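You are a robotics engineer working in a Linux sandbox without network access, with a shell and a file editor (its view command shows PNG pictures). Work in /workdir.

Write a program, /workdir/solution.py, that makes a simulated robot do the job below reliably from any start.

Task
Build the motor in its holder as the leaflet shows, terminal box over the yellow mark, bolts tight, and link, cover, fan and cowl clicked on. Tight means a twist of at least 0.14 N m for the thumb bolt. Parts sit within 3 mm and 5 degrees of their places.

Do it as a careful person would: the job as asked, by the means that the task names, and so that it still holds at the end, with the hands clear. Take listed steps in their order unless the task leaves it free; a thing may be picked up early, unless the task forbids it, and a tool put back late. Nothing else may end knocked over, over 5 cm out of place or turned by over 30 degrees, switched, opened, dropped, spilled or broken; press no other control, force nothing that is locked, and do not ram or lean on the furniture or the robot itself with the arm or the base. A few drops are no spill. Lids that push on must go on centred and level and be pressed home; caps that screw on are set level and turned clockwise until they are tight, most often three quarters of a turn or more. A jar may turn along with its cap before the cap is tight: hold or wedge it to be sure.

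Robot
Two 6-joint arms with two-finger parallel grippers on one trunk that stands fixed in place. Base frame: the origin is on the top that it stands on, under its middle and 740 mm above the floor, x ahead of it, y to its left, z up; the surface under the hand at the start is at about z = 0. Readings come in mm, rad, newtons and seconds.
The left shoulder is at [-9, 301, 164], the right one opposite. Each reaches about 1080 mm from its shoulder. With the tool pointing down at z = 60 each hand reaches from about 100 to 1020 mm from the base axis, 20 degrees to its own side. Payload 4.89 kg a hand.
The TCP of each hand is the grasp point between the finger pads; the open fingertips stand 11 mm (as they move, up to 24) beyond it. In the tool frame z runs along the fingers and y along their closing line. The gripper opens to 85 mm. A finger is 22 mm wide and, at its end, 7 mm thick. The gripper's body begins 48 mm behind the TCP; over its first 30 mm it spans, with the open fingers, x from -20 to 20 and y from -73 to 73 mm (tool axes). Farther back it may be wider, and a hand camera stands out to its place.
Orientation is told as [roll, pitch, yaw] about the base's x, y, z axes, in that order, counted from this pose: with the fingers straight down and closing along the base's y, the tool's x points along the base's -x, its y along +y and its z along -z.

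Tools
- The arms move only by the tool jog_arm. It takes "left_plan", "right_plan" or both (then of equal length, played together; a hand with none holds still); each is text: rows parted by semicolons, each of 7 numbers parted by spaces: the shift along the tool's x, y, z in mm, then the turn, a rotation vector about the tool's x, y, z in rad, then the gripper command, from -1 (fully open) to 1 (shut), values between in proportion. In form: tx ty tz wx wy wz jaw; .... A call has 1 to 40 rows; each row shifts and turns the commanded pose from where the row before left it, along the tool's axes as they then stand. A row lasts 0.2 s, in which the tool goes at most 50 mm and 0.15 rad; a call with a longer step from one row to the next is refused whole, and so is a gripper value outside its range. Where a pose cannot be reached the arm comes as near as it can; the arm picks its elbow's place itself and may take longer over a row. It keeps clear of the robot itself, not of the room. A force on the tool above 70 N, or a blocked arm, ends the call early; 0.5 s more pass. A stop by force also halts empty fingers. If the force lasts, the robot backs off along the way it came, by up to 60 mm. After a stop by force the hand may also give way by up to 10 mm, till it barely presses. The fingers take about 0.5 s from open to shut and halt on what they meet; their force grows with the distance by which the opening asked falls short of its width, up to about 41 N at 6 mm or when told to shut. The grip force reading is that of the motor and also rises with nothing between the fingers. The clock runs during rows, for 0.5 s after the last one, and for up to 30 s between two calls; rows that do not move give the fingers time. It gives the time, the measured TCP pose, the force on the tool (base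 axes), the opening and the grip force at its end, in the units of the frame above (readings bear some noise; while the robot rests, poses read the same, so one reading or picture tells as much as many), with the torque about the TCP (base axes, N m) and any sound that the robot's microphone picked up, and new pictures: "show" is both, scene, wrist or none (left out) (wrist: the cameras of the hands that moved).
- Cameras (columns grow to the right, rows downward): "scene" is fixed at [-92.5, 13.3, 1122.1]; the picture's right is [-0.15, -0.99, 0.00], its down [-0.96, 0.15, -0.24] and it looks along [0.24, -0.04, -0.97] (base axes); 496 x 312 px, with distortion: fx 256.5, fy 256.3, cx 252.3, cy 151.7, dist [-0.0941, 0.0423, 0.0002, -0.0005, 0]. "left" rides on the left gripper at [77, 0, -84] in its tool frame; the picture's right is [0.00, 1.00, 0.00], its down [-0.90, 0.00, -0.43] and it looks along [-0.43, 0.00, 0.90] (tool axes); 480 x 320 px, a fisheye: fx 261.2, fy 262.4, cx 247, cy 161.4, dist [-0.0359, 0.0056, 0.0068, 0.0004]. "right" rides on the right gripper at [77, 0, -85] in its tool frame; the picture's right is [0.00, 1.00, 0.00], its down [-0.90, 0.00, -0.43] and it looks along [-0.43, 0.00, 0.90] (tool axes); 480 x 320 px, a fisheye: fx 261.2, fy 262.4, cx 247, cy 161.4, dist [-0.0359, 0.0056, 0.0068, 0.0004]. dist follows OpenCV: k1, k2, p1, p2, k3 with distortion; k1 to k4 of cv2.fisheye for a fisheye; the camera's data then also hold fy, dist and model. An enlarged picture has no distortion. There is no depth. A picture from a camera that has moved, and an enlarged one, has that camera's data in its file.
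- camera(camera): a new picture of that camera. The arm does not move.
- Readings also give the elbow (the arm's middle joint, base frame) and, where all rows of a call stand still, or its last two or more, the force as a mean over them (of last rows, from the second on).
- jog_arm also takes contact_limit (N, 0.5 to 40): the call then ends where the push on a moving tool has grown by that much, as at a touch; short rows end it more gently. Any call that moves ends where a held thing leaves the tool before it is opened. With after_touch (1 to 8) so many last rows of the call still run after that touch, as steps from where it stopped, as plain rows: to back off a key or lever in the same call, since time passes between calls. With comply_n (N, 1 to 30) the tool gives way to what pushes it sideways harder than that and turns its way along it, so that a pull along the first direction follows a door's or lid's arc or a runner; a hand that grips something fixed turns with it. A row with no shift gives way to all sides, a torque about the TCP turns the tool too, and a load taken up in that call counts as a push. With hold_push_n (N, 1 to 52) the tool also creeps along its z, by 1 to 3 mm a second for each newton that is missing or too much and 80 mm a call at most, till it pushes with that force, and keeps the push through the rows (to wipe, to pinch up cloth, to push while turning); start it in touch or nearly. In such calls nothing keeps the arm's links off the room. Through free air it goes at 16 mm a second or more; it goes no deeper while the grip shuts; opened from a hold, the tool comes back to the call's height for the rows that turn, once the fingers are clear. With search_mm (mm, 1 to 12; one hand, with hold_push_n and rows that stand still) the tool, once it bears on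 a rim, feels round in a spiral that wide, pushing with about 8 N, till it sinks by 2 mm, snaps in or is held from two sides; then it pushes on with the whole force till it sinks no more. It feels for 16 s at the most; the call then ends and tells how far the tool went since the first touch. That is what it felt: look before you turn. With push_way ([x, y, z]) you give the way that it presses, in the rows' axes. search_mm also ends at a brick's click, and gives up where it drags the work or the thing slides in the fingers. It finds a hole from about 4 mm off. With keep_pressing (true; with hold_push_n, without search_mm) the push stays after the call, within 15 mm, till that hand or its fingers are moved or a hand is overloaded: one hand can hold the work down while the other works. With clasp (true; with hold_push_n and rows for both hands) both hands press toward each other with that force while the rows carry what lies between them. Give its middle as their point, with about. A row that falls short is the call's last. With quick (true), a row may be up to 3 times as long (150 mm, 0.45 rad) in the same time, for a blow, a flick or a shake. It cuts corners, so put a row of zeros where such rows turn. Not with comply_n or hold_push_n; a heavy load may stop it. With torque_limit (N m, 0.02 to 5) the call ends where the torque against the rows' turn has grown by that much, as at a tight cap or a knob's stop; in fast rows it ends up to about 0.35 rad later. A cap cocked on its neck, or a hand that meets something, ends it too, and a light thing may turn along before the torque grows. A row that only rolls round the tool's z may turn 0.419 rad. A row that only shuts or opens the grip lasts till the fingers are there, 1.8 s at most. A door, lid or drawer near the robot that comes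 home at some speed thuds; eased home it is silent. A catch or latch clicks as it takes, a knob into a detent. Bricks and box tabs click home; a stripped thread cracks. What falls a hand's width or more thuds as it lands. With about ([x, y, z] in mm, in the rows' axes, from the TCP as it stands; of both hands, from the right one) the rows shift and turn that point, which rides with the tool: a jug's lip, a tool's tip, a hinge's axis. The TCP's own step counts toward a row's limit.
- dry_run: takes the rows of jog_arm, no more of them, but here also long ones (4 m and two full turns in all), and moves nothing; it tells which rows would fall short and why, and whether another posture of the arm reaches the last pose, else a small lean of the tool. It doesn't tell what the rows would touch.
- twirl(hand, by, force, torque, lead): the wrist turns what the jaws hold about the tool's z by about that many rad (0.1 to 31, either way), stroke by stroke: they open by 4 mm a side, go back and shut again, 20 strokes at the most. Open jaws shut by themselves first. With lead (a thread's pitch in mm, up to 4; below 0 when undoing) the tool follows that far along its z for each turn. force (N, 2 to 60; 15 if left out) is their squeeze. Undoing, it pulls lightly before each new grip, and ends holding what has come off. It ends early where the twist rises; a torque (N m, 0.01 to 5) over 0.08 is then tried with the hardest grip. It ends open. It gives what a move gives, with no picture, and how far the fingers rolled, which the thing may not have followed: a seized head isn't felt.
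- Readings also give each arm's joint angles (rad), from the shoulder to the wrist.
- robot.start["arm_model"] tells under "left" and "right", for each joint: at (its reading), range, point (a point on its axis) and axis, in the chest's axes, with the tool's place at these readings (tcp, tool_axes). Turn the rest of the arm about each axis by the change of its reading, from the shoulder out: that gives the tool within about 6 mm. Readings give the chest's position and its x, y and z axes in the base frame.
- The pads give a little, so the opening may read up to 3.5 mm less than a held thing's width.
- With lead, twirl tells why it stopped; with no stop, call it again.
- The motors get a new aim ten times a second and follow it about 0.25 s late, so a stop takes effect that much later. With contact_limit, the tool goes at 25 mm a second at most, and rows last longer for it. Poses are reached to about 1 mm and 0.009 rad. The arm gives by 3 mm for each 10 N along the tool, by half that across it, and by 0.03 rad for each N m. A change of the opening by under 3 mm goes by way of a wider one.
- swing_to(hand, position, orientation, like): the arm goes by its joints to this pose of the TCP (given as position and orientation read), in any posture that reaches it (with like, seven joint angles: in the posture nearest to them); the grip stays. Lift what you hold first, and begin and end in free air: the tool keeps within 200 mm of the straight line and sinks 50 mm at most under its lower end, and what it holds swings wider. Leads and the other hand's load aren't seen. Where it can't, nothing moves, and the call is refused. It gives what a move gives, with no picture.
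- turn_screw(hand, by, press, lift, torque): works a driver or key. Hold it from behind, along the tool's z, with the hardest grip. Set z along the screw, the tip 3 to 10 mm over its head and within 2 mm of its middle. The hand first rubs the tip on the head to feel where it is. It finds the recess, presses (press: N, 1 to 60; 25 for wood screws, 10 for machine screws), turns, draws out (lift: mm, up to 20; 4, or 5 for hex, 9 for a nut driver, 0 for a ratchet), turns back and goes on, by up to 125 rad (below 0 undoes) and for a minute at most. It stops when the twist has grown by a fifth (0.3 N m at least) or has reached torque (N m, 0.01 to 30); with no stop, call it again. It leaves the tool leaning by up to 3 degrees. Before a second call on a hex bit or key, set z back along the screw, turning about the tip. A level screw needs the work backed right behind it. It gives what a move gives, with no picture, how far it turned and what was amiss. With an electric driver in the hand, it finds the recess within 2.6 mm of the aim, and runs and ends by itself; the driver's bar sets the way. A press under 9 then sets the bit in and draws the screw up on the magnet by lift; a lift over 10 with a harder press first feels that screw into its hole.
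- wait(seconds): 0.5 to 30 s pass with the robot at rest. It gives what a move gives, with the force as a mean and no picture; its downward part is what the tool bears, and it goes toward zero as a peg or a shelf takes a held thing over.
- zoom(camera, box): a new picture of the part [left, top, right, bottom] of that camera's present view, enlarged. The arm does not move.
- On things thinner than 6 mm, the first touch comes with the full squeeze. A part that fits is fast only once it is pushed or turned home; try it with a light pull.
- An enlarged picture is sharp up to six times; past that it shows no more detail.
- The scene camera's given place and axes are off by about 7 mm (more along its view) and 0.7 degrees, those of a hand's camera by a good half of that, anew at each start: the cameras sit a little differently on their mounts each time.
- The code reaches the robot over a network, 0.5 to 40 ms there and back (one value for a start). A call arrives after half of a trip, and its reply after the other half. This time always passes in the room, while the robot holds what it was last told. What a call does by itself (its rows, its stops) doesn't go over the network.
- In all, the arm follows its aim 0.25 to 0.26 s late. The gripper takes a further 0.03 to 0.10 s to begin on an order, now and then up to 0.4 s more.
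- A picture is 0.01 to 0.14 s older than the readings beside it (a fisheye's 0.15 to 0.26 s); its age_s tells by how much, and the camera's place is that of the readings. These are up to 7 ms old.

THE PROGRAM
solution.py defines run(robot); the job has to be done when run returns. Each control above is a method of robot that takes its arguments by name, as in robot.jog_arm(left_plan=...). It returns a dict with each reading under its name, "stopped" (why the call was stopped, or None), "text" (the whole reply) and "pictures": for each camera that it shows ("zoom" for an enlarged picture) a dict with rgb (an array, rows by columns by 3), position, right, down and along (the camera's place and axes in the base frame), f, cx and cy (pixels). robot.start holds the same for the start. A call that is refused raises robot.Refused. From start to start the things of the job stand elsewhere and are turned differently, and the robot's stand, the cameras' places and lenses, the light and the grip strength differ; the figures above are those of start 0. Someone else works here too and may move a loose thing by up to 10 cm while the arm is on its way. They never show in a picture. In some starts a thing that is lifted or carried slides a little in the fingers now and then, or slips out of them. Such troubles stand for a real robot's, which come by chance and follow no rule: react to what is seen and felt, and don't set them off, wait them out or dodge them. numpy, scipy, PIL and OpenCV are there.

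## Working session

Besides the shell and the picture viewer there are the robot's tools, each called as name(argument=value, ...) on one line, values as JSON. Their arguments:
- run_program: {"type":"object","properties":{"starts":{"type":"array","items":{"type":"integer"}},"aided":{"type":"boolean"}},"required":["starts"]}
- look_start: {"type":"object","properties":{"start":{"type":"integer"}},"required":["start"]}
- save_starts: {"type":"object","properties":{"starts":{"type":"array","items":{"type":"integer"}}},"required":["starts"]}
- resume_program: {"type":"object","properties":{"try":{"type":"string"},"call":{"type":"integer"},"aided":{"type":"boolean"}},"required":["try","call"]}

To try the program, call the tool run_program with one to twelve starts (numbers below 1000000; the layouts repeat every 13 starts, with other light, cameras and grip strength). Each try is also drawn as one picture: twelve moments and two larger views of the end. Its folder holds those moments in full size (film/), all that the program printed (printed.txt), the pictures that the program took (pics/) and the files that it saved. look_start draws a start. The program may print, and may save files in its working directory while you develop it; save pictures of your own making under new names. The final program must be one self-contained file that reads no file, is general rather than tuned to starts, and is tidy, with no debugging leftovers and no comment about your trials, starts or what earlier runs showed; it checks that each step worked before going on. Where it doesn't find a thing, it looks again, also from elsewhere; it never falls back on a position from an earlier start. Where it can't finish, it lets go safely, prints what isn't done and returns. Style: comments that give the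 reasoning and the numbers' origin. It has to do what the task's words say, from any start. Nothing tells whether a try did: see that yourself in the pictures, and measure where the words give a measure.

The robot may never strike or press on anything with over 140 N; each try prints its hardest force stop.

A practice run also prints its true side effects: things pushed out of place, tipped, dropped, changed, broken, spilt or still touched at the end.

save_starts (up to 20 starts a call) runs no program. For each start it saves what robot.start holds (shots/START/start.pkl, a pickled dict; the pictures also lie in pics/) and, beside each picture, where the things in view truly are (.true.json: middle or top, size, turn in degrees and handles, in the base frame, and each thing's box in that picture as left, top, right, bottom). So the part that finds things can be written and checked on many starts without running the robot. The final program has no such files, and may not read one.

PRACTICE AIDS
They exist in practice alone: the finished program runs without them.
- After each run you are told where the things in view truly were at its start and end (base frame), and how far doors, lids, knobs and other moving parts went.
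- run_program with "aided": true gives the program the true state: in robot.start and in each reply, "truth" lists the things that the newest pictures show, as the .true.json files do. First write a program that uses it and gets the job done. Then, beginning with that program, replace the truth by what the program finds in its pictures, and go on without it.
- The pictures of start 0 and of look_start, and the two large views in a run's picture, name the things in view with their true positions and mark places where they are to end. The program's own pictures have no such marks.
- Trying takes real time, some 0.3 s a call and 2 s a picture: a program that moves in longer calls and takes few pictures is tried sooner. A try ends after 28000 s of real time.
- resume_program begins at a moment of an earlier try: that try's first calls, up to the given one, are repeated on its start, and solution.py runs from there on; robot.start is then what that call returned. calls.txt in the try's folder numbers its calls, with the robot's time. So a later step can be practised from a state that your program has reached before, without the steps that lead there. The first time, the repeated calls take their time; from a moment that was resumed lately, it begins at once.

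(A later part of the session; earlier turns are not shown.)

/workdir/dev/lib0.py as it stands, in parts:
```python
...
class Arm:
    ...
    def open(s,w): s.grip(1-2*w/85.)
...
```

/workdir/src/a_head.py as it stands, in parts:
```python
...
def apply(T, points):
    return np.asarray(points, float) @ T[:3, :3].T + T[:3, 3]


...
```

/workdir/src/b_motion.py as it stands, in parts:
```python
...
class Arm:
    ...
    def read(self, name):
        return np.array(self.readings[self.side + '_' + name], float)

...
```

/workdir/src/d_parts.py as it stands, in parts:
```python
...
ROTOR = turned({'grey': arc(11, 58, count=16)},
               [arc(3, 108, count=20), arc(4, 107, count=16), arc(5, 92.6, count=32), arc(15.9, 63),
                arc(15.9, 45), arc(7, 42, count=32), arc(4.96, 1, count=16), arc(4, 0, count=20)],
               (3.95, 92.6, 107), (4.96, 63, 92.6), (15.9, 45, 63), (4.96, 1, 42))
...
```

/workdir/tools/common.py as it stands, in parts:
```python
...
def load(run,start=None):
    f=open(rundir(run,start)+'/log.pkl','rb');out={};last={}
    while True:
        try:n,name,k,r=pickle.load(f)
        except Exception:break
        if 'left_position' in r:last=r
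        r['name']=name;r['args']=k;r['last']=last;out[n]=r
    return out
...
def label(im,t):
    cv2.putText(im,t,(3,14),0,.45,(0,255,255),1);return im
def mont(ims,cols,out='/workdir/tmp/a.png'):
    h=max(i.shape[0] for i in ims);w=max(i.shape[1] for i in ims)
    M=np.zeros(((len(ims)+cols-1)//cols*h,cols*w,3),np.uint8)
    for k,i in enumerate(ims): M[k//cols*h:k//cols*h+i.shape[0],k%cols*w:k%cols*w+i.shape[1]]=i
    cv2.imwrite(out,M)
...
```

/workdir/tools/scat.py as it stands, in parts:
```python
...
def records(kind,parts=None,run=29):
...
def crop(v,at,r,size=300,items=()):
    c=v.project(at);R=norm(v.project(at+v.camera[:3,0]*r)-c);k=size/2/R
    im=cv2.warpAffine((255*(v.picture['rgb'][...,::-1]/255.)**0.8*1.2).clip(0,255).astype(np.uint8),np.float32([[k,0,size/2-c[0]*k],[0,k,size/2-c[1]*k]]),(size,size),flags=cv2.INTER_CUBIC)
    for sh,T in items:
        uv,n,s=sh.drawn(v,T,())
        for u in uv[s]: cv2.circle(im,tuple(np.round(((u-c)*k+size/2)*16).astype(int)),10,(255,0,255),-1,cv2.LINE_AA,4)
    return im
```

```bash
cd /workdir && sed -n 1,280p src/f_job.py
```

```text
# ---------------------------------------------------------------------------
# The job
# ---------------------------------------------------------------------------

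# One way to handle a part. grip: the tool's pose in the part's frame; target: where the part is
# put; drop: how far above the target it is let go.
Handling = collections.namedtuple('Handling', 'arm turn width grip target drop')


def tip_corners(width):
    """The corners of the fingertips in the tool frame, opened to go round this width."""
    return [[x, y * (width / 2 + 12), tip_reach(width)] for x in (-11, 11) for y in (-1, 1)]


class Job(Bench):

    def __init__(self, robot):
        super().__init__(robot)
        self.held = None        # the pose of the part in the hand, in the tool frame
        self.tight = False

    def seat(self, part):
        """Where the part has to go: its ideal seat, moved along with its host where they meet."""
        ideal = self.holder @ part.seat
        if part.host is None:
            return ideal
        mouth = part.host.play @ raised(ideal, part.entry)
        return pose(*mouth[:2, 3], ideal[2, 3], yaw_of(mouth))

    def off_seat(self, part, T):
        """How far the part at T is from its seat: sideways, upward, and its turn from the nearest
        of the ways round that look alike."""
        seat, period = self.seat(part), part.shape.period * DEG
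        offset = apply(T - seat, part.shape.middle)
        return norm(offset[:2]), offset[2], period and wrap(yaw_of(T) - yaw_of(seat), period)

    def in_seat(self, part, T):
        """True if it is in or over its seat, however well."""
        aside, high, _ = self.off_seat(part, T)
        return aside < 4 and high > -3

    def is_home(self, part, T):
        """Within the task's 3 mm and 5 degrees by a margin; the bolts need the ears within 2 degrees."""
        aside, high, turn = self.off_seat(part, T)
        return aside < 2.5 and abs(high) < 1.5 and tilt_of(T) < 2.5 * DEG and abs(turn) < 1.7 * DEG

    # Choosing a grip

    def awkwardness(self, arm, part, T, width):
        """A cost for having the open hand at T, and for the way down to it."""
        hand, around = hand_balls(width + 12), self.around(arm)
        clearance = min(arm.clearance(raised(T, dz), hand, around) for dz in (0, 50, 100))
        if clearance < -5:
            return np.inf
        room = min(self.room(arm.outer_balls(raised(T, dz), hand), part) for dz in (0, 50))
        if room < -2:
            return np.inf
        return max(35 - clearance, 0) ** 2 / 8 + 4 * max(15 - room, 0) + 1000 * (room < 1)

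    def handlings(self, part, place, targets, leans=(0, 12, -12, 24, -24, 45, -45)):
        """The ways to bring the part from a place to one of the targets, each with a cost."""
        costs, ways = {}, []

        def cost_at(arm, T, width):
            key = arm, width, fingerprint(T)
            if key not in costs:
                costs[key] = self.awkwardness(arm, part, T, width)
            return costs[key]

        widths = (part.under if part.overturned() else part.grips).widths
        for lean, arm, (turn, width) in itertools.product(leans, self.arms, widths.items()):
            cost = 5 * abs(lean) + 25 * (arm is not self.arm) + 30 * part.tried.count((arm, turn))
            pick = place @ part.grip(turn, lean)
            if any(way[0] < cost - 120 for way in ways) or abs(pick[2, 1]) > 0.3 or pick[2, 2] > -0.6:
                continue
            pick = raised(pick, max(1.5 - apply(pick, tip_corners(width))[:, 2].min(), 0))      # clear of the table
            grip, cost = inv(place) @ pick, cost + cost_at(arm, pick, width)
            drop = max(part.drop + part.grips.tips - apply(grip, tip_corners(width))[:, 2].min(), 0)
            for target in targets if cost < np.inf else ():
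                to_put = cost_at(arm, raised(target, drop + 5) @ grip, width)
                if to_put < 1000 and apply(target @ grip, tip_corners(width))[:, 2].min() > 0:
                    turning = np.abs(np.diff([arm.coordinates(T)[3] for T in (arm.aim, pick, target @ grip)]))
                    ways.append((cost + to_put + turning.sum(), Handling(arm, turn, width, grip, target, drop)))
        return ways

    def free_spots(self, part):
        """The roomiest place of the table on either side of the holder, each at eight yaws."""
        robot = np.vstack([self.around(arm) for arm in self.arms])

        def roominess(T):
            point = np.array([[*T[:2, 3], 10, 0]])
            return min(self.room(point, part, 70), gap(point, robot) - 50)

        spots = [max((self.holder @ pose(side * x, y) for x in range(110, 260, 20) for y in range(60, -140, -20)),
                     key=roominess) for side in (-1, 1)]
        return [T @ pose(yaw=yaw * DEG) for T in spots for yaw in range(0, 360, 45)]

    def detours(self, part):
        """Handlings that stand the part on a free spot. If it lies, also those that lay it there
        with room for a hand to lean by 45 degrees, as it must to stand the part up."""
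        spots = self.free_spots(part)
        ways = self.handlings(part, part.place, spots if part.shape.height < 50 else [])
        if tilt_of(part.place) > 60 * DEG:
            rest = part.shape.resting(pose(*-part.place[:3, 3]) @ part.place)
            next_ways = [way for T in spots for way in self.handlings(part, T @ rest, [T @ rest], (45, -45))]
            targets = [way.target for _, way in sorted(next_ways, key=lambda way: way[0])[:6]]
            ways += [(cost + 100, way) for cost, way in self.handlings(part, part.place, targets, (90, -90))]
        return [(cost + 150, way) for cost, way in ways]

    def options(self, part):
        """The handlings, the best first. A part that is hard to get at, or lies so that no grip suits
        its seat, takes a detour. An overturned one has only to be picked up."""
        seat, spins = self.seat(part), range(0, 360, part.shape.period or 30)
        targets = [part.place] if part.overturned() else [seat @ pose(yaw=spin * DEG) for spin in spins]
        ways = self.handlings(part, part.place, targets)
        yield from (way for cost, way in sorted(ways, key=lambda way: way[0]) if cost < 200)
        if not part.overturned():
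            ways += self.detours(part)
        yield from (way for _, way in sorted(ways, key=lambda way: way[0]))

    def can_reach(self, part, T, way):
        self.take(way.arm)
        way.arm.opening = way.width + 12
        try:
            return way.arm.can_go(self.route(self.above(part, T, way)) + [T @ way.grip])
        except Trouble:
            return False

    def choose(self, part):
        """The best handling that dry_run agrees to."""
        barred = set()
        for way in self.options(part):
            ends = {(way.arm, fingerprint(T @ way.grip)): T for T in (part.place, way.target)}
            if barred.isdisjoint(ends):
                barred.update(key for key, T in ends.items() if not self.can_reach(part, T, way))
            if barred.isdisjoint(ends):
                part.tried.append((way.arm, way.turn))
                return way
        raise Trouble('neither hand can get at it')

    def above(self, part, T, way):
        """The tool over the part at T, with a good view of it past the fingers."""
        tool = at_height(T @ way.grip, max(part.shape.top(T) + 45, 72))
        while self.room(moved_balls(tool, hand_balls(way.width + 12))) < 14:
            tool = raised(tool, 10)
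        return tool

    # Seeing a part

    def look_at(self, part, T, reach):
        shape = part.shape
        return self.look(apply(T, [0, 0, 0.65 * shape.height]), max(shape.radius, 0.45 * shape.height) + reach + 4)

    def match(self, views, part, guesses, reach, shift, lift, tilt=0.0, turn=0.0):
        """The part's pose in close pictures, and the share of its edges met: 0.5 to 0.95 for a true
        match, under 0.2 where there is nothing. The last four arguments tell how far the pose may
        change in each way."""
        upright_and_round = not part.shape.period and tilt_of(guesses[0]) < 20 * DEG
        spread = [shift, shift, lift, tilt, tilt, 0 if upright_and_round else turn]
        return locate(views, part.shape, guesses, reach, spread, self.things(part))

    def identify(self, part, views, lead):
        """The part's pose in close pictures of the lead's surroundings, and how good a match that is."""
        shape, steepest = part.shape, max(map(tilt_of, part.rests(True))) + 25 * DEG

        def possible(T):
            return (tilt_of(T) < steepest and shape.top(DOWN @ T) < 5 and shape.painted(views, T) > 0.25
                    and (self.unclaimed(part, T) or self.in_seat(part, T)))

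        def merit(T):       # fitted to each picture alone, since they disagree by some tenths of a mm
            shares = [self.match([view], part, [T], 1, 1, 0.5, 0.02, 0.02)[1] for view in views]
            return np.mean(shares) * (0.7 + 0.3 * shape.painted(views, T))

        # What lies on something looks like a part on the table farther along the line of sight.
        groups = [shape.turnings(lead, 8)]
        for view in views[::2]:
            for _, T in self.sightings(part, [(view, apply(lead, shape.middle))], 100, True)[:4]:
                ray = view.camera[:3, 3] - apply(T, shape.middle)
                groups.append([pose(*ray * z / ray[2]) @ T for z in range(0, 90, 17)])
        fits = [self.match(views, part, guesses, 12, 10, 10, 0.2, 0.2) for guesses in groups]
        best = max([fit for fit in fits if possible(fit[0])] + [(lead, 0)], key=lambda fit: fit[1])[0]
        fits = [self.match(views, part, [T], 3, 3, 3, 0.1, 0.1)[0] for T in shape.lookalikes(best)]
        return max([(T, merit(T)) for T in fits if possible(T)] + [(None, 0)], key=lambda fit: fit[1])

    def inspect(self, part, lead):
        """The part's pose near the lead, however it lies and on whatever, or None. One picture
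        cannot tell that, so it is looked at from four sides; twice, if it was at their border."""
        shape = part.shape
        for _ in range(2):
            at = apply(lead, shape.middle)
            self.take(max(self.arms, key=lambda arm: len(self.stands(arm, at)) * (1.6 if arm is self.arm else 1)))
            lead, merit = self.identify(part, self.look_round(at, max(shape.radius, shape.height / 2) + 50), lead)
            if merit < 0.2 or norm(apply(lead, shape.middle) - at) < 35:
                break
        return lead if merit > 0.45 else None

    def search(self, part):
        """Follow the leads to a part; if there are none, look over the whole table for some.
        That does not show a part that has fallen onto the motor, so its seat is the last lead."""
        if not part.leads:
            self.survey()
            if part.shape in self.disturbed:
                part.leads.append(self.seat(part))
        while part.leads:
            part.place = None
            part.place = self.inspect(part, part.leads.pop(0))
            if part.place is not None:
                part.leads = []
        if part.place is None:
            raise Trouble('it was not found')

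    def lose(self, part, *leads):
        part.place, part.leads = None, list(leads)
        self.disturbed.add(part.shape)

    def sight_loose(self, part):
        """Find out exactly where the part is, from just above it."""
        view = self.look_at(part, part.place, 14)
        guesses = part.shape.turnings(part.place, 6) if tilt_of(part.place) < 3 * DEG else [part.place]
        T, share = self.match([view], part, guesses, 14, 10, 0, turn=0.2)
        if share < 0.4:
            self.lose(part)
            raise Trouble('it is not where it was seen')
        part.place = T

    def sight_slid(self, part, held, before):
        """The part's pose in the tool frame now, given a picture of it held as it was picked up.
        Both pictures get the same fit, so its errors cancel. Mostly a part slides up or down, or
        rolls between the pads. One camera tells other moves less well, so they have to fit better."""
        now, width = self.look_at(part, self.arm.measured() @ held, 8), self.arm.width()
        pads = now.tool @ pose(z=tip_reach(width) - 8)
        turns = range(-6, 7, 3) if part.shape.period and width > 50 else [0]

        def fit(shift, pitches, handicap):
            freedom = shift, 4, 0.03 * any(pitches), 0.08 * any(turns)
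            T, first = self.match([before], part, [before.tool @ held], 1, *freedom)
            unmoved = now.tool @ inv(before.tool) @ T
            guesses = [raised(pads @ pose(pitch=pitch * DEG) @ inv(pads) @ unmoved, dz) @ pose(yaw=turn * DEG)
                       for pitch in pitches for turn in turns for dz in range(-10, 7, 2)]
            T, share = self.match([now], part, guesses, 1 + 2 * shift, *freedom)
            return first - share + handicap, inv(now.tool) @ T @ inv(unmoved) @ now.tool @ held

        answers = [fit(0.3, [0], 0), (0.45, held)]
        if answers[0][0] > 0.2:     # light and background alone cost up to 0.15 of the share
            answers.append(fit(width / 20, range(-9, 10, 3), 0.17))
        return min(answers, key=lambda answer: answer[0])[1]

    def sight_fitted(self, part):
        """True if the part that was let go in its seat shows there. One picture tells height poorly,
        so that is taken as it was felt. Only a ring, which was dropped, is checked for it: its four
        circles tell it to 0.5 mm."""
        view = self.look_at(part, part.place, 8)
        if part.drop:
            T, share = self.match([view], part, [raised(part.place, dz) for dz in (0, 3, 6, 10)], 6, 3, 3, 0.1)
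        else:
            T, share = self.match([view], part, part.shape.turnings(part.place, 3), 3, 2, 0, 0.02, 0.03)
        home = share > 0.5 and self.is_home(part, T)
        if home:
            part.place = T
        return home

    # Handling a part

    def check_hold(self, way):
        if not self.arm.holds(way.width):
            raise Trouble('it is not in the fingers (%.1f mm)' % self.arm.width())

    def pick(self, part, way):
        """Grip the part and lift it off its pin or out of its hole. Gives a picture of it as gripped."""
        arm, T = self.arm, part.place @ way.grip
        self.held = inv(way.grip)
        arm.settle(at_height(T, part.shape.top(part.place) + 30))
        if arm.lower(T[2, 3], step=3) and arm.aim[2, 3] > T[2, 3] + 4:
            raise Trouble('the fingers met something')
        arm.set_opening(0)
        self.check_hold(way)
        # The fingers centre the part and turn it square; along their faces it stays where it was.
        self.held[[0, 2], 3] = (inv(arm.measured()) @ part.place)[[0, 2], 3]
        view = self.look_at(part, part.place, 8)
        arm.move(raised(arm.aim, 40), step=12)
```

```bash
cd /workdir && sed -n 280,540p src/f_job.py
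```

```text
        arm.move(raised(arm.aim, 40), step=12)
        self.check_hold(way)
        return view

    def insert(self, part, way, picture):
        """Bring the held part to its seat. It is in when it has clicked or, if it has no catch,
        when it has sunk far enough and not beside its hole."""
        arm, picked, force = self.arm, self.held, 18 if part.click else 8       # the catches take at 6 to 12 N

        def is_in():
            aside, high, _ = self.off_seat(part, arm.measured() @ self.held)
            return 'snap' in arm.heard if part.click else aside < 4 and high < way.drop + 2.5

        arm.heard = ''
        for _ in range(3):
            self.travel(raised(way.target, part.entry + 18) @ inv(self.held), (part, self.held))
            self.check_hold(way)
            self.held = self.sight_slid(part, picked, picture)
            home = way.target @ inv(self.held)
            arm.settle(raised(home, part.entry + 4))
            arm.lower(home[2, 3] - 4)
            self.check_hold(way)
            arm.press(force)
            if not is_in():
                arm.feel_in(force + 2)
            if is_in():
                return
            arm.move(at_height(arm.aim, home[2, 3] + part.entry + 18), step=6)
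        raise Jam('it would not go in')

    def hand_over(self, part, way):
        """Right an overturned part: this hand swings inward until it points up, over the middle of
        the table, and the other takes the part from above. Gives the handling that sets it down."""
        giver, taker, held = self.arm, self.other(self.arm), self.held
        meeting, aside = giver.polar(-56 * DEG, 420, 480), taker.polar(-50 * DEG, 250, 580)
        swing = [meeting @ pose(pitch=angle * DEG) for angle in range(0, 205, 6)]
        swing = swing[:np.argmin([tilt_of(T @ held) for T in swing]) + 1]
        # The hands grip across each other; their 22 mm wide fingers pass only on a wider part.
        width = part.grips.widths.get((way.turn + 90) % 360, way.width)
        tips = part.grips.tips if way.width > 23 else part.under.tips + 1
        grips = [pose(0, 0, tips + tip_reach(width), (way.turn + turn) * DEG) @ DOWN for turn in (-90, 90)]
        grip = min(grips, key=lambda grip: abs(taker.posture(swing[-1] @ held @ grip)['twist']))
        self.travel(meeting, (part, held))
        taker.opening = width + 14
        taker.move(*taker.parking_way()[::-1], aside)
        try:
            if giver.follow(swing + swing[-1:]):
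                raise Trouble('the hand could not turn it over')
            T = giver.measured() @ held @ grip
            taker.move(at_height(T, aside[2, 3]))
            taker.settle(raised(T, 25))
            taker.lower(T[2, 3], step=3)
            taker.set_opening(0)
            if not taker.holds(width):
                taker.set_opening(width + 14)
                raise Trouble('the other hand missed it')
            giver.set_opening(way.width + 14)
        finally:
            taker.move(at_height(taker.aim, aside[2, 3]), aside, step=30)
            giver.follow(swing[np.argmax([T[:3, 2] @ giver.aim[:3, 2] for T in swing])::-1])
            self.arm, idle = (giver, taker) if taker.opening else (taker, giver)
            idle.opening = 85
            idle.move(*idle.parking_way())
        self.held = inv(grip)
        target = min(self.free_spots(part), key=lambda T: self.awkwardness(taker, part, T @ grip, width))
        return Handling(taker, None, width, grip, target, 0)

    def set_down(self, part, place):
        arm, T = self.arm, place @ inv(self.held)
        self.travel(raised(T, 50), (part, self.held))
        arm.settle(raised(T, 36))
        arm.lower(T[2, 3] - 4)
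        part.place = place

    def let_go(self, width):
        """Open a little, and rise until there is room to open wide."""
        arm, swept = self.arm, np.vstack([hand_balls(opening) for opening in range(10, 86, 15)])
        arm.set_opening(width + 10)
        T = raised(arm.aim, 30)
        while self.room(moved_balls(T, swept)) < 14:
            T = raised(T, 5)
        arm.move(T, step=20)
        arm.set_opening(85)

    def carry(self, part, way):
        """Pick the part up and put it where the handling says. If that fails while it is held, it
        is put back. If it fell, it will be looked for where it was picked and under the hand."""
        origin = part.place
        try:
            picture = self.pick(part, way)
            if part.overturned():
                way = self.hand_over(part, way)
                origin = way.target
            if self.in_seat(part, way.target):
                self.insert(part, way, picture)
                part.place = way.target
            else:
                self.set_down(part, way.target)
        except Trouble:
            below = self.arm.aim @ self.held
            below = way.target if self.in_seat(part, below) else at_height(below, 0)
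            self.lose(part, *[below][:int(norm((below - origin)[:2, 3]) > 50)], origin)
            if self.arm.holds(way.width):
                self.set_down(part, origin)
                part.leads = [origin]
            raise
        finally:
            self.let_go(way.width)

    def tamp(self, part):
        """Press a ring down with the fingertips, on both sides of the shaft. True if they get down
        to where its top should be, and no farther."""
        arm = self.arm
        arm.opening = 13
        T = pose(*apply(part.place, [0, 0, part.shape.height + tip_reach(13)]), yaw_of(arm.aim @ DOWN)) @ DOWN
        arm.settle(at_height(T, arm.aim[2, 3] + 10))
        arm.lower(T[2, 3] - 4)
        arm.press(10)
        high = (arm.aim - T)[2, 3]
        self.let_go(3)
        return -3 < high < 1

    def attempt(self, part):
        """One go at a part. True once it is fitted."""
        if part.place is None or part.leads:
            self.search(part)
        if self.is_home(part, part.place) and not part.click:
            return True
        if part.drop and self.in_seat(part, part.place):        # a ring there needs only tamping
            part.place = self.seat(part)
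        else:
            way, expected = self.choose(part), part.place
            self.travel(self.above(part, part.place, way))
            self.sight_loose(part)
            if norm(as_vector(inv(expected) @ part.place)[3:]) > 15 * DEG:
                return False        # it lies otherwise than the grip was chosen for
            self.carry(part, way)
            if not self.in_seat(part, part.place):
                return False
        if not (self.sight_fitted(part) or part.click or part.drop and self.tamp(part)):
            self.lose(part, part.place)
            raise Trouble('it does not sit right')
        return True

    # The bolts

    def over_bolt(self, bolt):
        """Bring the open fingers round the bolt's head, in the middle of the widest turn that the
        hand has room for there, and give that turn. Their tips stay over the rear shield's rim."""
        arm, hand, around = self.arm, hand_balls(30), self.around(self.arm)
        x, y, top = apply(bolt.place, [0, 0, BOLT.height])
        poses = [pose(x, y, top - 7 + tip_reach(20), yaw * DEG) @ DOWN for yaw in range(0, 360, 10)]
        poses.sort(key=lambda T: arm.coordinates(T)[3])
        runs = itertools.groupby(poses, key=lambda T: arm.clearance(T, hand, around) > 15)
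        free = max((list(run) for clear, run in runs if clear), key=len, default=[])
        if len(free) < 12:
            raise Trouble('the %s hand has no room to turn it' % arm.side)
        T = free[len(free) // 2]
        arm.opening = 32
        self.travel(raised(T, 30))
        arm.settle(raised(T, 12))
        if arm.lower(T[2, 3], step=3) and arm.aim[2, 3] > T[2, 3] + 2:
            raise Trouble('the fingers met something')
        return (len(free) - 2) * 10 * DEG

    def run_down(self, bolt):
        """Give the bolt 3.5 of its 4 turns (1 mm each) in long strokes with a light grip."""
        arm, total = self.arm, 3.5 * 2 * np.pi
        strokes = int(np.ceil(total / self.over_bolt(bolt)))
        sweep = total / strokes

        def roll(angle, sink=0.0, **options):
            n = int(np.ceil(abs(angle) / 0.4))
            return arm.follow([arm.aim @ pose(0, 0, sink * i / n, angle * i / n) for i in range(1, n + 1)], **options)

        for stroke in range(strokes):
            roll(-sweep if stroke else -sweep / 2)
            arm.set_opening(15.5)
            stop = roll(sweep, sweep / (2 * np.pi), torque_limit=0.2)
            arm.set_opening(29)
            if stop:
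                break
        self.let_go(20)
        bolt.place = raised(bolt.place, -3.5)

    def tighten(self, bolt):
        """Turn the bolt until it takes 0.2 N m: the 0.14 asked for, and twice the reading's noise
        on top. Gives how far it still turned."""
        arm = self.arm
        self.over_bolt(bolt)
        reply = arm.call('twirl', hand=arm.side, by=9, force=15, torque=0.2, lead=1.0)
        arm.aim = arm.measured()
        self.let_go(20)
        if 'torque asked for' not in (reply['stopped'] or ''):
            raise Trouble('the %s is not tight yet' % bolt.name)
        return float(reply['fingers rolled'])

    def fasten(self, bolts):
        """One bolt done up alone levers the rear shield out of its seat, so both are run down first.
        Then they are tightened in turn until one of them no longer gives."""
        for bolt in reversed(bolts):
            self.run_down(bolt)
        other_is_tight = False
        for bolt in bolts * 5:
            try:
                self.tight = abs(self.tighten(bolt)) < 0.3 and other_is_tight
                other_is_tight = True
            except Trouble as trouble:
                print(trouble)
                other_is_tight = False
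            if self.tight:
                return
        raise Trouble('the bolts do not get tight')

    # The whole of it

    def advance(self, part):
        """Have a go at a part. If it jams on the part fitted just before, that one is checked anew."""
        part.goes += 1
        if part.goes > 10:
            raise Trouble('the %s could not be fitted' % part.name)
        try:
            if self.attempt(part):
                spin = yaw_of(part.place) - yaw_of(self.seat(part)) - self.off_seat(part, part.place)[2]
                part.play = part.place @ inv(self.holder @ part.seat @ pose(yaw=spin))
                print('%s: fitted' % part.name)
        except (Trouble, self.robot.Refused) as trouble:
            print('%s: %s' % (part.name, trouble))
            if isinstance(trouble, Jam) and part.host is self.parts[self.parts.index(part) - 1]:
                part.host.play = None
                self.lose(part.host, part.host.place)

    def build(self):
        bolts = [p for p in self.parts if p.shape is BOLT]
        while loose := [p for p in self.parts if p.play is None]:
            if not self.tight and bolts[-1] not in loose:
                self.fasten(bolts)
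                print('bolts: tight')
            self.advance(loose[0])

    def stand_clear(self):
        if self.arm:
            self.arm.follow(self.arm.path([at_height(self.arm.aim, max(self.arm.aim[2, 3], 300))]))


def run(robot):
    job = Job(robot)
    try:
        job.build()
        print('The motor is built.')
    except (Trouble, robot.Refused) as trouble:
        missing = [p.name for p in job.parts if p.play is None] + ['tightening the bolts'] * (not job.tight)
        print('Stopped: %s. Not done: %s.' % (trouble, ', '.join(missing)))
    job.stand_clear()
```

```bash
cd /workdir && cat dev/hooks.py dev/dbg.py dev/drop.py tools/mkdrop.py tools/ed.py; ls tools
```

```text
# ---- development only: log every fit ----
_locate=locate
_fits=None
def locate(views,shape,guesses,reach,spread,others=()):
    global _fits
    t=_time.process_time()
    T,share=_locate(views,shape,guesses,reach,spread,others)
    nm=lambda s:[k for k,v in globals().items() if v is s][0]
    f=_sys._getframe(1);job=f.f_locals['self'];part=f.f_locals.get('part');g=f.f_back if part else f
    why=g.f_code.co_name if g.f_code.co_name[0]!='<' and g.f_code.co_name!='fit' else g.f_back.f_code.co_name
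    _fits=_fits or open('fits.pkl','wb')
    _pickle.dump(dict(n=views[0].n,ns=[v.n for v in views],why=why,part=part and part.name,shape=nm(shape),guesses=guesses,reach=reach,spread=spread,others=[(nm(s),P) for s,P in others],T=T,share=share,mount=views[0].mount,holder=job.holder),_fits);_fits.flush()
    print('  FIT #%d'%views[0].n,why,nm(shape),'share %.2f'%share,'mid',apply(T,shape.middle).round(1),'tilt %.1f yaw %.0f'%(tilt_of(T)/DEG,yaw_of(T)/DEG),'d',apply(T-guesses[0],shape.middle).round(1),'cpu %.1f'%(_time.process_time()-t))
    return T,share
_look=Bench.look
def _l(s,*a):
    v=_look(s,*a);v.n=s.robot.n;return v
Bench.look=_l
_cal=Bench.calibrate
def _c(s):
    _cal(s);print('  CAL',s.arm.side,as_vector(inv(MOUNT)@s.arm.mount)*[1,1,1,57.3,57.3,57.3],s.holder[:2,3],yaw_of(s.holder)/DEG)
Bench.calibrate=_c
_as=Bench.assign
def _a(s,loose,found):
    _as(s,loose,found);print('  ASSIGN',' '.join('%s%s%s'%(p.name.split()[-1],None if p.place is None else apply(p.place,p.shape.middle).round().astype(int).tolist(),'?'*len(p.leads)) for p in loose).replace(', ',','))
Bench.assign=_a
_in=Job.inspect
def _i(s,part,lead):
    T=_in(s,part,lead);tr=[(t['centre'],t['tilt']) for t in s.robot.truth if part.name.split()[-1] in t['name'].split()[-1] and (t['name']==part.name or 'shield' not in t['name'])]
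    print('  INSPECT',part.name,'lead',apply(lead,part.shape.middle).round(),'->',T is not None and (apply(T,part.shape.middle).round(1).tolist(),round(tilt_of(T)/DEG)),'true',tr);return T
Job.inspect=_i
_ch=Job.choose
def _c2(s,part):
    t=_time.process_time();w=_ch(s,part);g=w.grip
    print('  CHOOSE',part.name,s.arm.side,w.turn,'' if s.in_seat(part,w.target) else 'RELOCATE','lean %.0f'%(tilt_of(g@DOWN)/DEG),'drop %.1f'%w.drop,'cost %.0f %.0f'%(s.awkwardness(s.arm,part,part.place@g,w.width),s.awkwardness(s.arm,part,raised(w.target,w.drop+5)@g,w.width)),'cpu %.1f'%(_time.process_time()-t));return w
Job.choose=_c2

# ---- development only ----
import sys as _sys, pickle as _pickle, time as _time
class _Rec:
    def __init__(s,robot):
        s._r=robot;s.start=robot.start;s.Refused=robot.Refused;s.n=0;s.f=open('log.pkl','wb');s.truth={}
        s._t(robot.start)
    def _t(s,r):
        if 'truth' in r: s.truth=r['truth']
    def __getattr__(s,name):
        def f(**k):
            r=getattr(s._r,name)(**k);s.n+=1;s._t(r)
            q=dict(r)
            if q.get('pictures'):
                q['pictures']={c:dict(p,rgb=cv2.imencode('.png',np.asarray(p['rgb'],np.uint8))[1]) for c,p in q['pictures'].items()}
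            _pickle.dump((s.n,name,k,q),s.f);s.f.flush()
            side=k.get('hand') or ('left' if 'left_plan' in k else 'right')
            if side+'_position' in r:
                ex=' | '.join(l[:150] for l in r['text'].split('\n') if not l.startswith(('left_','right_','chest','clock','pictures','left joints','right joints','force stops')))
                print('   #%d %.0fs %s %s'%(s.n,r['clock'],name[:5],side[0]),r[side+'_position'],r[side+'_orientation'],'F',r.get(side+'_mean force',r[side+'_force']),'T',r[side+'_ft_torque'],'w',r[side+'_grip_width'],r[side+'_gripper_force'],{a:b for a,b in k.items() if 'plan' not in a} or '',ex)
            else: print('   #%d %s'%(s.n,name),k if name!='dry_run' else r['text'][:150])
            return r
        return f
_run=run
def run(robot):
    real=_sys.stdout
    _sys.stdout=open("out.txt","w",buffering=1)
    np.set_printoptions(precision=2,suppress=True,linewidth=200)
    t=_time.time()
    try: _run(_Rec(robot))
    finally:
        print('real time %.0f cpu %.0f'%(_time.time()-t,_time.process_time()))
        _sys.stdout=real
        print(''.join([l for l in open('out.txt') if not l.startswith(' ')][-6:])[-700:])

# ---- development only: let parts go in mid-air, to practise picking them up again ----
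_TAB={(-240.2, -1198.0, 963.7): (26, [0, 1, 2, 3, 4]), (-93.9, -20.1, 1102.0): (29, [5, 6, 7, 8]), (-300.3, -56.2, 1451.6): (30, [9, 10, 11, 12]), (-77.9, -96.5, 1154.5): (35, [2, 4, 6, 10, 12])}
_travel=Bench.travel
def _tr(s,goal,load=None):
    if not hasattr(s,'_drops'):
        seed,s._drops=_TAB.get(tuple(round(float(c),1) for c in s.robot.start['pictures']['scene']['position']),(0,[]));s._rng=np.random.default_rng(seed)
    if load and _sys._getframe(1).f_code.co_name=='insert' and s.parts.index(load[0]) in s._drops:
        s._drops.remove(s.parts.index(load[0]));arm=s.arm
        poses=arm.path(s.route(goal,load),30);k=int(s._rng.integers(1,len(poses)-1))
        print('  TESTDROP',load[0].name,'row',k,'of',len(poses),poses[k][:3,3])
        w=arm.width();rows=list(arm.plan(poses[:k+2]).values())[0].split(';')
        rows[k:]=[r.rsplit(' ',1)[0]+' %.3f'%(1-(w+14)/42.5) for r in rows[k:]]
        arm.call('jog_arm',**{arm.side+'_plan':';'.join(rows)});arm.aim=arm.measured();arm.set_opening(0)
        raise Trouble('let go for practice')
    return _travel(s,goal,load)
Bench.travel=_tr
# mkdrop.py start:part,part ... -> dev/drop.py
import sys,pickle
tab={}
for a in sys.argv[1:]:
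    s,ps=a.split(':');st=pickle.load(open(f'/workdir/shots/{s}/start.pkl','rb'))
    tab[tuple(round(float(c),1) for c in st['pictures']['scene']['position'])]=(int(s),[int(p) for p in ps.split(',')])
print(tab)
open('/workdir/dev/drop.py','w').write('''
# ---- development only: let parts go in mid-air, to practise picking them up again ----
_TAB=%r
_travel=Bench.travel
def _tr(s,goal,load=None):
    if not hasattr(s,'_drops'):
        seed,s._drops=_TAB.get(tuple(round(float(c),1) for c in s.robot.start['pictures']['scene']['position']),(0,[]));s._rng=np.random.default_rng(seed)
    if load and _sys._getframe(1).f_code.co_name=='insert' and s.parts.index(load[0]) in s._drops:
        s._drops.remove(s.parts.index(load[0]));arm=s.arm
        poses=arm.path(s.route(goal,load),30);k=int(s._rng.integers(1,len(poses)-1))
        print('  TESTDROP',load[0].name,'row',k,'of',len(poses),poses[k][:3,3])
        w=arm.width();rows=list(arm.plan(poses[:k+2]).values())[0].split(';')
        rows[k:]=[r.rsplit(' ',1)[0]+' %%.3f'%%(1-(w+14)/42.5) for r in rows[k:]]
        arm.call('jog_arm',**{arm.side+'_plan':';'.join(rows)});arm.aim=arm.measured();arm.set_opening(0)
        raise Trouble('let go for practice')
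    return _travel(s,goal,load)
Bench.travel=_tr
'''%tab)

def sub(p,*pairs):
    p='/workdir/src/'+p if '/' not in p else p
    s=open(p).read()
    for a,b in zip(pairs[::2],pairs[1::2]):
        assert s.count(a)==1,(p,a,s.count(a))
        s=s.replace(a,b)
    open(p,'w').write(s)
def between(p,a,b,new):
    p='/workdir/src/'+p if '/' not in p else p
    s=open(p).read();i=s.index(a);j=s.index(b,i) if b else len(s)
    open(p,'w').write(s[:i]+new+s[j:])
common.py
ed.py
fitrep.py
geo.py
idt.py
idt2.py
ins.py
insp.py
mkdrop.py
mkslid.py
mock.py
mont.py
moves.py
o.sh
refit.py
scat.py
show.py
slides.py
slrep.py
under.py
```

```bash
cd /workdir && cat tools/common.py tools/scat.py tools/idt.py tools/idt2.py tmp/ev.py; cat dev/scatter.py
```

```text
import pickle,glob,sys,os,json,re,time,collections
import numpy as np, cv2
np.set_printoptions(precision=2,suppress=True,linewidth=200)
for _f in sorted(glob.glob('/workdir/src/*.py')): exec(compile(open(_f).read(),_f,'exec'))
def rundir(run,start=None): return glob.glob('/workdir/runs/%03d_start%s'%(run,'*' if start is None else start))[0]
def starts(run): return sorted(int(d.split('start')[-1]) for d in glob.glob('/workdir/runs/%03d_start*'%run))
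def load(run,start=None):
    f=open(rundir(run,start)+'/log.pkl','rb');out={};last={}
    while True:
        try:n,name,k,r=pickle.load(f)
        except Exception:break
        if 'left_position' in r:last=r
        r['name']=name;r['args']=k;r['last']=last;out[n]=r
    return out
def pic(r):
    p=dict(list(r['pictures'].values())[0]);p['rgb']=cv2.imdecode(p['rgb'],1);return p
def vw(r,mounts=None):
    s=r['args']['camera'];v=View(pic(r),r['last'][s+'_position'],mounts[s] if mounts else MOUNT,r['last'][s+'_grip_width']);v.side=s;return v
def overlay(v,items,sc=2,others=(),gain=1.4):
    im=cv2.resize(np.clip(v.picture['rgb'][...,::-1]*float(gain),0,255).astype(np.uint8),None,fx=sc,fy=sc,interpolation=cv2.INTER_CUBIC if sc>=1 else cv2.INTER_AREA)
    for sh,T in items:
        uv,n,s=sh.drawn(v,T,others)
        for u in uv[s]: cv2.circle(im,tuple(np.round(((u+.5)*sc-.5)*16).astype(int)),int(12*max(sc,1)),(255,0,255),-1,cv2.LINE_AA,4)
    return im
def label(im,t):
    cv2.putText(im,t,(3,14),0,.45,(0,255,255),1);return im
def mont(ims,cols,out='/workdir/tmp/a.png'):
    h=max(i.shape[0] for i in ims);w=max(i.shape[1] for i in ims)
    M=np.zeros(((len(ims)+cols-1)//cols*h,cols*w,3),np.uint8)
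    for k,i in enumerate(ims): M[k//cols*h:k//cols*h+i.shape[0],k%cols*w:k%cols*w+i.shape[1]]=i
    cv2.imwrite(out,M)
def truth0(layout):
    th={}
    for f in glob.glob(f'/workdir/shots/{layout%13}/pics/*.true.json'):
        for t in json.load(open(f))['things']: th[(t['name'],tuple(t['centre']))]=t
    return list(th.values())
def tpose(t):
    T=pose(*t['centre'][:2],t['foot_top_z'][0],t['yaw']*DEG)
    return T@pose(0,12.5) if 'stator' in t['name'] else T
KIND={'drive shield':DRIVE_SHIELD,'ball bearing':BEARING,'small stator':STATOR,'delta link':LINK,'terminal cover':COVER,'rotor':ROTOR,'spacer sleeve':SLEEVE,'rear shield':REAR_SHIELD,'thumb bolt':BOLT,'fan':FAN,'fan cowl':COWL,'drilled block':BLOCK,'holder':HOLDER}
FLOOR={'ball bearing':13,'spacer sleeve':13,'rotor':4,'thumb bolt':4}
def fits(run,start):
    out=[]
    try:f=open(rundir(run,start)+'/fits.pkl','rb')
    except OSError:return out
    while True:
        try:out.append(pickle.load(f))
        except Exception:return out
def fview(L,f):
    r=L[f['n']];return vw(r,{r['args']['camera']:f['mount']})
def ftruth(L,f):
    c=[t for t in L[f['n']].get('truth',[]) if KIND.get(t['name']) is globals()[f['shape']]]
    return min(c,key=lambda t:norm((tpose(t)-f['T'])[:3,3])) if c else None
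exec(open('/workdir/tools/common.py').read())
def records(kind,parts=None,run=29):
    for s in starts(run):
        L=load(run,s);fallen=[]
        for d in pickle.load(open(rundir(run,s)+'/scatter.pkl','rb')):
            if d['kind']=='inspect': fallen.append(d['part'])
            if d['kind']!=kind or parts and d['part'] not in parts: continue
            J=Job.__new__(Job);J.parts=leaflet_steps();J.holder=d['holder'];J.leaflet=d['leaflet'];J.racks={globals()[k]:T for k,T in d['racks'].items()};J.disturbed=set()
            for k,(p,T) in enumerate(zip(J.parts,d['places'])): p.place=None if k in fallen else T;p.host=None
            d['start']=s;d['fallen']=list(fallen)
            yield J,d,[vw(L[n],d['mounts']) if kind=='inspect' else (vw(L[n[0]],d['mounts']),n[1]) for n in d['ns']]
def crop(v,at,r,size=300,items=()):
    c=v.project(at);R=norm(v.project(at+v.camera[:3,0]*r)-c);k=size/2/R
    im=cv2.warpAffine((255*(v.picture['rgb'][...,::-1]/255.)**0.8*1.2).clip(0,255).astype(np.uint8),np.float32([[k,0,size/2-c[0]*k],[0,k,size/2-c[1]*k]]),(size,size),flags=cv2.INTER_CUBIC)
    for sh,T in items:
        uv,n,s=sh.drawn(v,T,())
        for u in uv[s]: cv2.circle(im,tuple(np.round(((u-c)*k+size/2)*16).astype(int)),10,(255,0,255),-1,cv2.LINE_AA,4)
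    return im
exec(open('/workdir/tools/scat.py').read())
import inspect as _I
src=open('/workdir/src/f_job.py').read();i=src.index('    def identify');j=src.index('    def inspect')
import textwrap
code=textwrap.dedent(src[i:j]).replace("    return max([(T, merit(T))","    self.dbg=sorted([(round(float(merit(T)),2),T) for T in fits if possible(T)],key=lambda x:-x[0])\n    return max([(T, merit(T))")
exec(code);Job.identify=identify
parts=[int(a) for a in sys.argv[1].split(',')];ims=[]
for J,d,vs in records('inspect',parts):
    p=J.parts[d['part']];t=d['truth'];t0=time.process_time()
    T,m=J.identify(p,vs,pose(*d['lead'][:2]))
    o='%d %-11s true %s'%(d['start'],p.name,t and (t['tilt'],int(t['centre'][2])))
    if T is not None:
        same=lambda A:norm(A[:3,2]-T[:3,2])<.5 and (not p.shape.period or abs(A[:3,0]@T[:3,0])>.8 and (p.shape.period==180 or A[:3,0]@T[:3,0]>0))
        mid=apply(T,p.shape.middle+[0,-12.5*(p.name=='stator'),0])
        o+=' merit %.2f next %.2f tilt %.0f err %s'%(m,max([a for a,A in J.dbg if not same(A)]+[0]),tilt_of(T)/DEG,t and (mid-t['centre']).round(1))
        if m>.2: ims.append(label(crop(vs[0],mid,1.25*max(p.shape.radius,p.shape.height/2),250,[(p.shape,T)]),'%d %.2f'%(d['start'],m)))
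    print(o,'cpu %.0f'%(time.process_time()-t0),flush=True)
mont(ims,6,'/workdir/tmp/%s.png'%(sys.argv[2] if len(sys.argv)>2 else 'a'))
# cache the look-alike fits for trying out scores
exec(open('/workdir/tools/scat.py').read())
import textwrap
src=open('/workdir/src/f_job.py').read();i=src.index('    def identify');j=src.index('    def inspect')
code=textwrap.dedent(src[i:j]).replace("    return max([(T, merit(T))","    return [(T,possible(T),shape.painted(views,T),[self.match([v], part, [T], 1, 1, 0.5, 0.02, 0.02) for v in views]) for T in fits]\n    return max([(T, merit(T))")
exec(code);Job.identify=identify;out=[]
for J,d,vs in records('inspect',[int(a) for a in sys.argv[1].split(',')]):
    p=J.parts[d['part']]
    if d['truth']['centre'][2]<0:continue
    H=[]
    for T,ok,pa,F in J.identify(p,vs,pose(*d['lead'][:2])):
        E=[]
        for v,(A,sh) in zip(vs,F):
            uv,normal,shows=p.shape.drawn(v,A,J.things(p));eye=apply(inv(A),v.camera[:3,3]);s=p.shape.samples(eye)[shows]
            E.append(np.c_[np.transpose(nearest_edges(v,uv[shows],normal[shows],2.5)),norm(np.cross(s[:,3:],unit(eye-s[:,:3])))])
        H.append((T,ok,pa,np.mean([f[1] for f in F]),np.vstack(E)))
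    out.append((d['start'],p.name,d['truth'],H))
pickle.dump(out,open('/workdir/tmp/%s.pkl'%sys.argv[2],'wb'))
exec(open('/workdir/tools/common.py').read())
D=sorted(pickle.load(open('/workdir/tmp/la.pkl','rb'))+pickle.load(open('/workdir/tmp/lb.pkl','rb')),key=lambda d:d[1])
for s,n,t,H in D:
    o=[]
    for T,ok,pa,sh,E in H:
        o.append((E[:,2]@(E[:,1]*np.exp(-(E[:,0]/1.8)**2)-.35)/4,sh,pa,ok,T))
    o.sort(key=lambda x:-x[0]);u=[]
    for x in o:
        if not any(norm(x[4][:3,2]-y[4][:3,2])<.5 and (n not in('link','cover') or (x[4][:3,0]@y[4][:3,0]>.8 or n=='cover' and x[4][:3,0]@y[4][:3,0]<-.8)) for y in u):u.append(x)
    print(s,n,t['tilt'],int(t['centre'][2]),' | '.join('ev %.0f sh %.2f pa %.2f %s t%.0f z%s'%(e,sh,pa,'' if ok else 'NO',tilt_of(T)/DEG,T[:2,2].round(1)) for e,sh,pa,ok,T in u[:3]))

# dev experiment: let each part fall on the table, tilted, and take pictures of how it lies
def build(self):
    rng=np.random.default_rng(int(abs(self.robot.start['pictures']['scene']['position'][0])*10));R=self.robot;data=[]
    self.survey()
    for p in self.parts: p.host=None
    names={'drive shield':'drive shield','first bearing':'ball bearing','stator':'small stator','link':'delta link','cover':'terminal cover','rotor':'rotor','sleeve':'spacer sleeve','rear shield':'rear shield','first bolt':'thumb bolt','second bolt':'thumb bolt','fan':'fan','cowl':'fan cowl'}
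    nm=lambda s:[k for k,v in globals().items() if v is s][0]
    def save(**k):
        data.append(dict(k,mounts={a.side:a.mount for a in self.arms},holder=self.holder,leaflet=self.leaflet,racks={nm(s):T for s,T in self.racks.items()},places=[p.place for p in self.parts]));_pickle.dump(data,open('scatter.pkl','wb'))
    for k in [5,9,4,3,11,12,6,8,2,10]:
        part=self.parts[k]
        if part.place is None: continue
        try:
            way=self.choose(part);self.travel(self.above(part,part.place,way));self.sight_loose(part);self.pick(part,way)
        except Trouble as e:
            print('skip',part.name,e);self.let_go(40);continue
        robot=np.vstack([self.around(a) for a in self.arms]);arm=self.arm
        def score(p):
            b=np.array([[*p,10,0]]);return min(self.room(b,part,90),gap(b,robot)-60)
        spot=max([rng.uniform([60,-270],[330,270]) for _ in range(40)],key=score)
        try:
            T=at_height(pose(*(spot-arm.aim[:2,3]))@arm.aim,120);self.travel(T,(part,self.held))
            for _ in range(30):
                G=T@pose(pitch=rng.choice([-1,1])*rng.uniform(.5,1.2),roll=rng.uniform(-.4,.4))
                P=arm.path([G])
                if all(arm.clearance(Q,hand_balls(70),self.around(arm))>25 and self.room(arm.outer_balls(Q,hand_balls(70)),part)>15 and (lambda b:(b[:,2]-b[:,3]).min()>15)(arm.outer_balls(Q,hand_balls(70))) for Q in P): arm.move(G);break
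            arm.set_opening(way.width+20);arm.move(T)
        except Trouble as e: print('trouble',part.name,e)
        arm.set_opening(85);part.place=None
        R.wait(seconds=3)
        tr=[t for t in R.truth if t['name']==names[part.name] and not any(p.place is not None and p.shape is part.shape and norm(apply(p.place,p.shape.middle)[:2]-t['centre'][:2])<8 for p in self.parts)]
        at=np.array(tr[0]['centre'],float) if tr else np.r_[spot,10]
        print('fell',part.name,spot.round(),tr and (tr[0]['centre'],tr[0]['tilt']))
        if tr: part.place=pose(*at[:2])@part.rests(True)[-1 if tr[0]['tilt']>45 else 0]
        lead=np.r_[at[:2]+rng.uniform(-20,20,2),part.shape.middle[2]]
        try:
            self.take(max(self.arms,key=lambda arm:len(self.stands(arm,lead))*(1.6 if arm is self.arm else 1)))
            vs=self.look_round(lead,max(part.shape.radius,part.shape.height/2)+50)
            save(kind='inspect',part=k,ns=[v.n for v in vs],lead=lead,truth=tr and tr[0])
        except Trouble as e: print('trouble',part.name,e)
    shots=[]
    for arm in self.arm,self.other(self.arm):
        self.take(arm);shots+=self.overview(230)
    save(kind='survey',ns=[(v.n,m) for v,m in shots],truth=R.truth)
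Job.build=build
```

```bash
cd /workdir && export OMP_NUM_THREADS=1 OPENBLAS_NUM_THREADS=1 && timeout 300 python tmp/ev.py | cut -c1-210
```

```text
27 cover 90 15 ev 75 sh 0.78 pa 1.00  t89 z[-1.  0.] | ev 48 sh 0.54 pa 1.00  t1 z[ 0. -0.] | ev 45 sh 0.50 pa 1.00  t93 z[ 1. -0.]
28 cover 90 15 ev 67 sh 0.64 pa 1.00  t89 z[-0.8 -0.6] | ev 49 sh 0.51 pa 1.00  t93 z[0.8 0.6] | ev 45 sh 0.47 pa 1.00  t92 z[ 0.6 -0.8]
31 cover 0 13 ev 96 sh 0.81 pa 1.00  t0 z[ 0. -0.] | ev 61 sh 0.56 pa 1.00  t180 z[-0.  0.] | ev 60 sh 0.58 pa 1.00  t91 z[1.  0.1]
32 cover 90 15 ev 81 sh 0.71 pa 1.00  t91 z[-0.3 -0.9] | ev 61 sh 0.58 pa 1.00  t2 z[-0. -0.] | ev 60 sh 0.64 pa 1.00  t89 z[0.3 0.9]
33 cover 0 13 ev 88 sh 0.71 pa 1.00  t1 z[ 0. -0.] | ev 68 sh 0.68 pa 1.00  t90 z[0.4 0.9] | ev 67 sh 0.57 pa 1.00  t179 z[-0.  0.]
34 cover 90 12 ev 101 sh 0.78 pa 1.00  t90 z[ 0.3 -1. ] | ev 84 sh 0.69 pa 1.00  t0 z[ 0. -0.] | ev 80 sh 0.59 pa 1.00  t90 z[-0.3  1. ]
36 cover 146 19 ev 28 sh 0.39 pa 1.00  t177 z[ 0. -0.] | ev 25 sh 0.40 pa 1.00  t2 z[-0.  0.] | ev 19 sh 0.37 pa 1.00  t92 z[-0.5  0.9]
37 cover 180 13 ev 129 sh 0.77 pa 1.00  t179 z[-0. -0.] | ev 96 sh 0.77 pa 1.00  t1 z[0. 0.] | ev 88 sh 0.73 pa 1.00  t91 z[ 0.2 -1. ]
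27 link 90 8 ev 83 sh 0.72 pa 1.00  t91 z[0.3 1. ] | ev 54 sh 0.55 pa 0.77  t89 z[-0.3 -1. ] | ev 54 sh 0.59 pa 0.90  t91 z[0.3 1. ]
31 link 90 8 ev 76 sh 0.70 pa 0.99  t91 z[0.3 0.9] | ev 47 sh 0.50 pa 0.85  t92 z[0.3 0.9] | ev 45 sh 0.64 pa 0.67  t1 z[0. 0.]
32 link 90 8 ev 46 sh 0.58 pa 0.67  t92 z[-1.   0.3] | ev 28 sh 0.43 pa 0.67  t92 z[-1.   0.3] | ev 20 sh 0.43 pa 0.43  t2 z[-0.  0.]
33 link 90 8 ev 68 sh 0.73 pa 0.75  t90 z[-0.4 -0.9] | ev 41 sh 0.50 pa 0.33 NO t1 z[ 0. -0.] | ev 36 sh 0.44 pa 0.57  t90 z[0.4 0.9]
36 link 90 11 ev 55 sh 0.70 pa 0.80  t90 z[-1.  -0.1] | ev 45 sh 0.62 pa 0.67  t90 z[-1.  -0.1] | ev 24 sh 0.42 pa 0.62  t89 z[-1.  -0.1]
37 link 0 10 ev 69 sh 0.83 pa 0.66  t2 z[-0.  0.] | ev 58 sh 0.61 pa 0.30  t1 z[-0.  0.] | ev 51 sh 0.52 pa 0.32  t179 z[ 0. -0.]
27 rotor 90 16 ev 135 sh 0.67 pa 1.00  t90 z[ 0.1 -1. ] | ev 102 sh 0.53 pa 1.00  t90 z[-0.1  1. ]
28 rotor 90 16 ev 105 sh 0.58 pa 1.00  t90 z[-0.7 -0.7] | ev 70 sh 0.48 pa 1.00  t90 z[0.7 0.7]
31 rotor 90 16 ev 128 sh 0.61 pa 1.00  t89 z[-0.1  1. ] | ev 107 sh 0.55 pa 1.00  t90 z[ 0.2 -1. ]
32 rotor 90 16 ev 97 sh 0.55 pa 1.00  t90 z[0.2 1. ] | ev 97 sh 0.51 pa 1.00  t90 z[-0.2 -1. ]
33 rotor 90 16 ev 100 sh 0.58 pa 1.00  t90 z[0.6 0.8] | ev 94 sh 0.54 pa 1.00  t90 z[-0.6 -0.8]
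34 rotor 90 16 ev 79 sh 0.49 pa 1.00  t90 z[0.7 0.7] | ev 67 sh 0.46 pa 1.00  t89 z[-0.7 -0.7]
36 rotor 90 16 ev 79 sh 0.52 pa 1.00  t89 z[-0.4 -0.9] | ev 68 sh 0.45 pa 1.00 NO t90 z[0.4 0.9]
37 rotor 90 16 ev 107 sh 0.58 pa 1.00  t90 z[0.5 0.8] | ev 85 sh 0.51 pa 1.00  t90 z[-0.5 -0.8]
27 sleeve 0 5 ev 59 sh 0.85 pa 1.00 NO t180 z[ 0. -0.] | ev 58 sh 0.88 pa 1.00  t0 z[-0.  0.]
28 sleeve 0 5 ev 60 sh 0.89 pa 1.00  t1 z[0. 0.] | ev 60 sh 0.85 pa 1.00 NO t179 z[-0. -0.]
31 sleeve 90 7 ev 16 sh 0.48 pa 0.75  t87 z[-0.6  0.8] | ev 16 sh 0.47 pa 0.75  t92 z[ 0.6 -0.8]
32 sleeve 0 5 ev 45 sh 0.72 pa 1.00 NO t178 z[0. 0.] | ev 45 sh 0.76 pa 1.00  t2 z[-0. -0.]
33 sleeve 90 7 ev 12 sh 0.43 pa 0.82  t96 z[-0.6  0.8] | ev 6 sh 0.35 pa 0.76  t85 z[ 0.6 -0.8]
36 sleeve 90 7 ev 37 sh 0.73 pa 1.00  t92 z[-0.8  0.5] | ev 34 sh 0.70 pa 1.00  t88 z[ 0.8 -0.5]
37 sleeve 90 7 ev 2 sh 0.33 pa 0.91  t1 z[-0. -0.] | ev 0 sh 0.33 pa 0.89 NO t179 z[0. 0.]
```

```bash
cd /workdir && export OMP_NUM_THREADS=1 OPENBLAS_NUM_THREADS=1 && cat > tmp/t.py <<'E'
exec(open('/workdir/tools/scat.py').read())
D={(s,n):H for s,n,t,H in pickle.load(open('/workdir/tmp/la.pkl','rb'))+pickle.load(open('/workdir/tmp/lb.pkl','rb'))}
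ims=[]
for J,d,vs in records('inspect',[5]):
    if d['start'] not in (32,36): continue
    print(d['truth'])
    H=sorted(D[d['start'],'rotor'],key=lambda h:-h[3]);T=H[0][0]
    for v in vs:
        for z in (12,96):
            ims.append(label(crop(v,apply(T,[0,0,z]),22,200,[(ROTOR,T)] if 0 else []),'%d z%d'%(d['start'],z)))
mont(ims,8)
E
timeout 300 python tmp/t.py
```

```text
{'name': 'rotor', 'centre': [274.0, -242.0, 16.0], 'size': [32.0, 32.0, 108.0], 'yaw': -11.0, 'tilt': 90, 'foot_top_z': [-6.0, 38.0]}
{'name': 'rotor', 'centre': [320.0, -22.0, 16.0], 'size': [32.0, 32.0, 108.0], 'yaw': -26.0, 'tilt': 90, 'foot_top_z': [-3.0, 35.0]}
```

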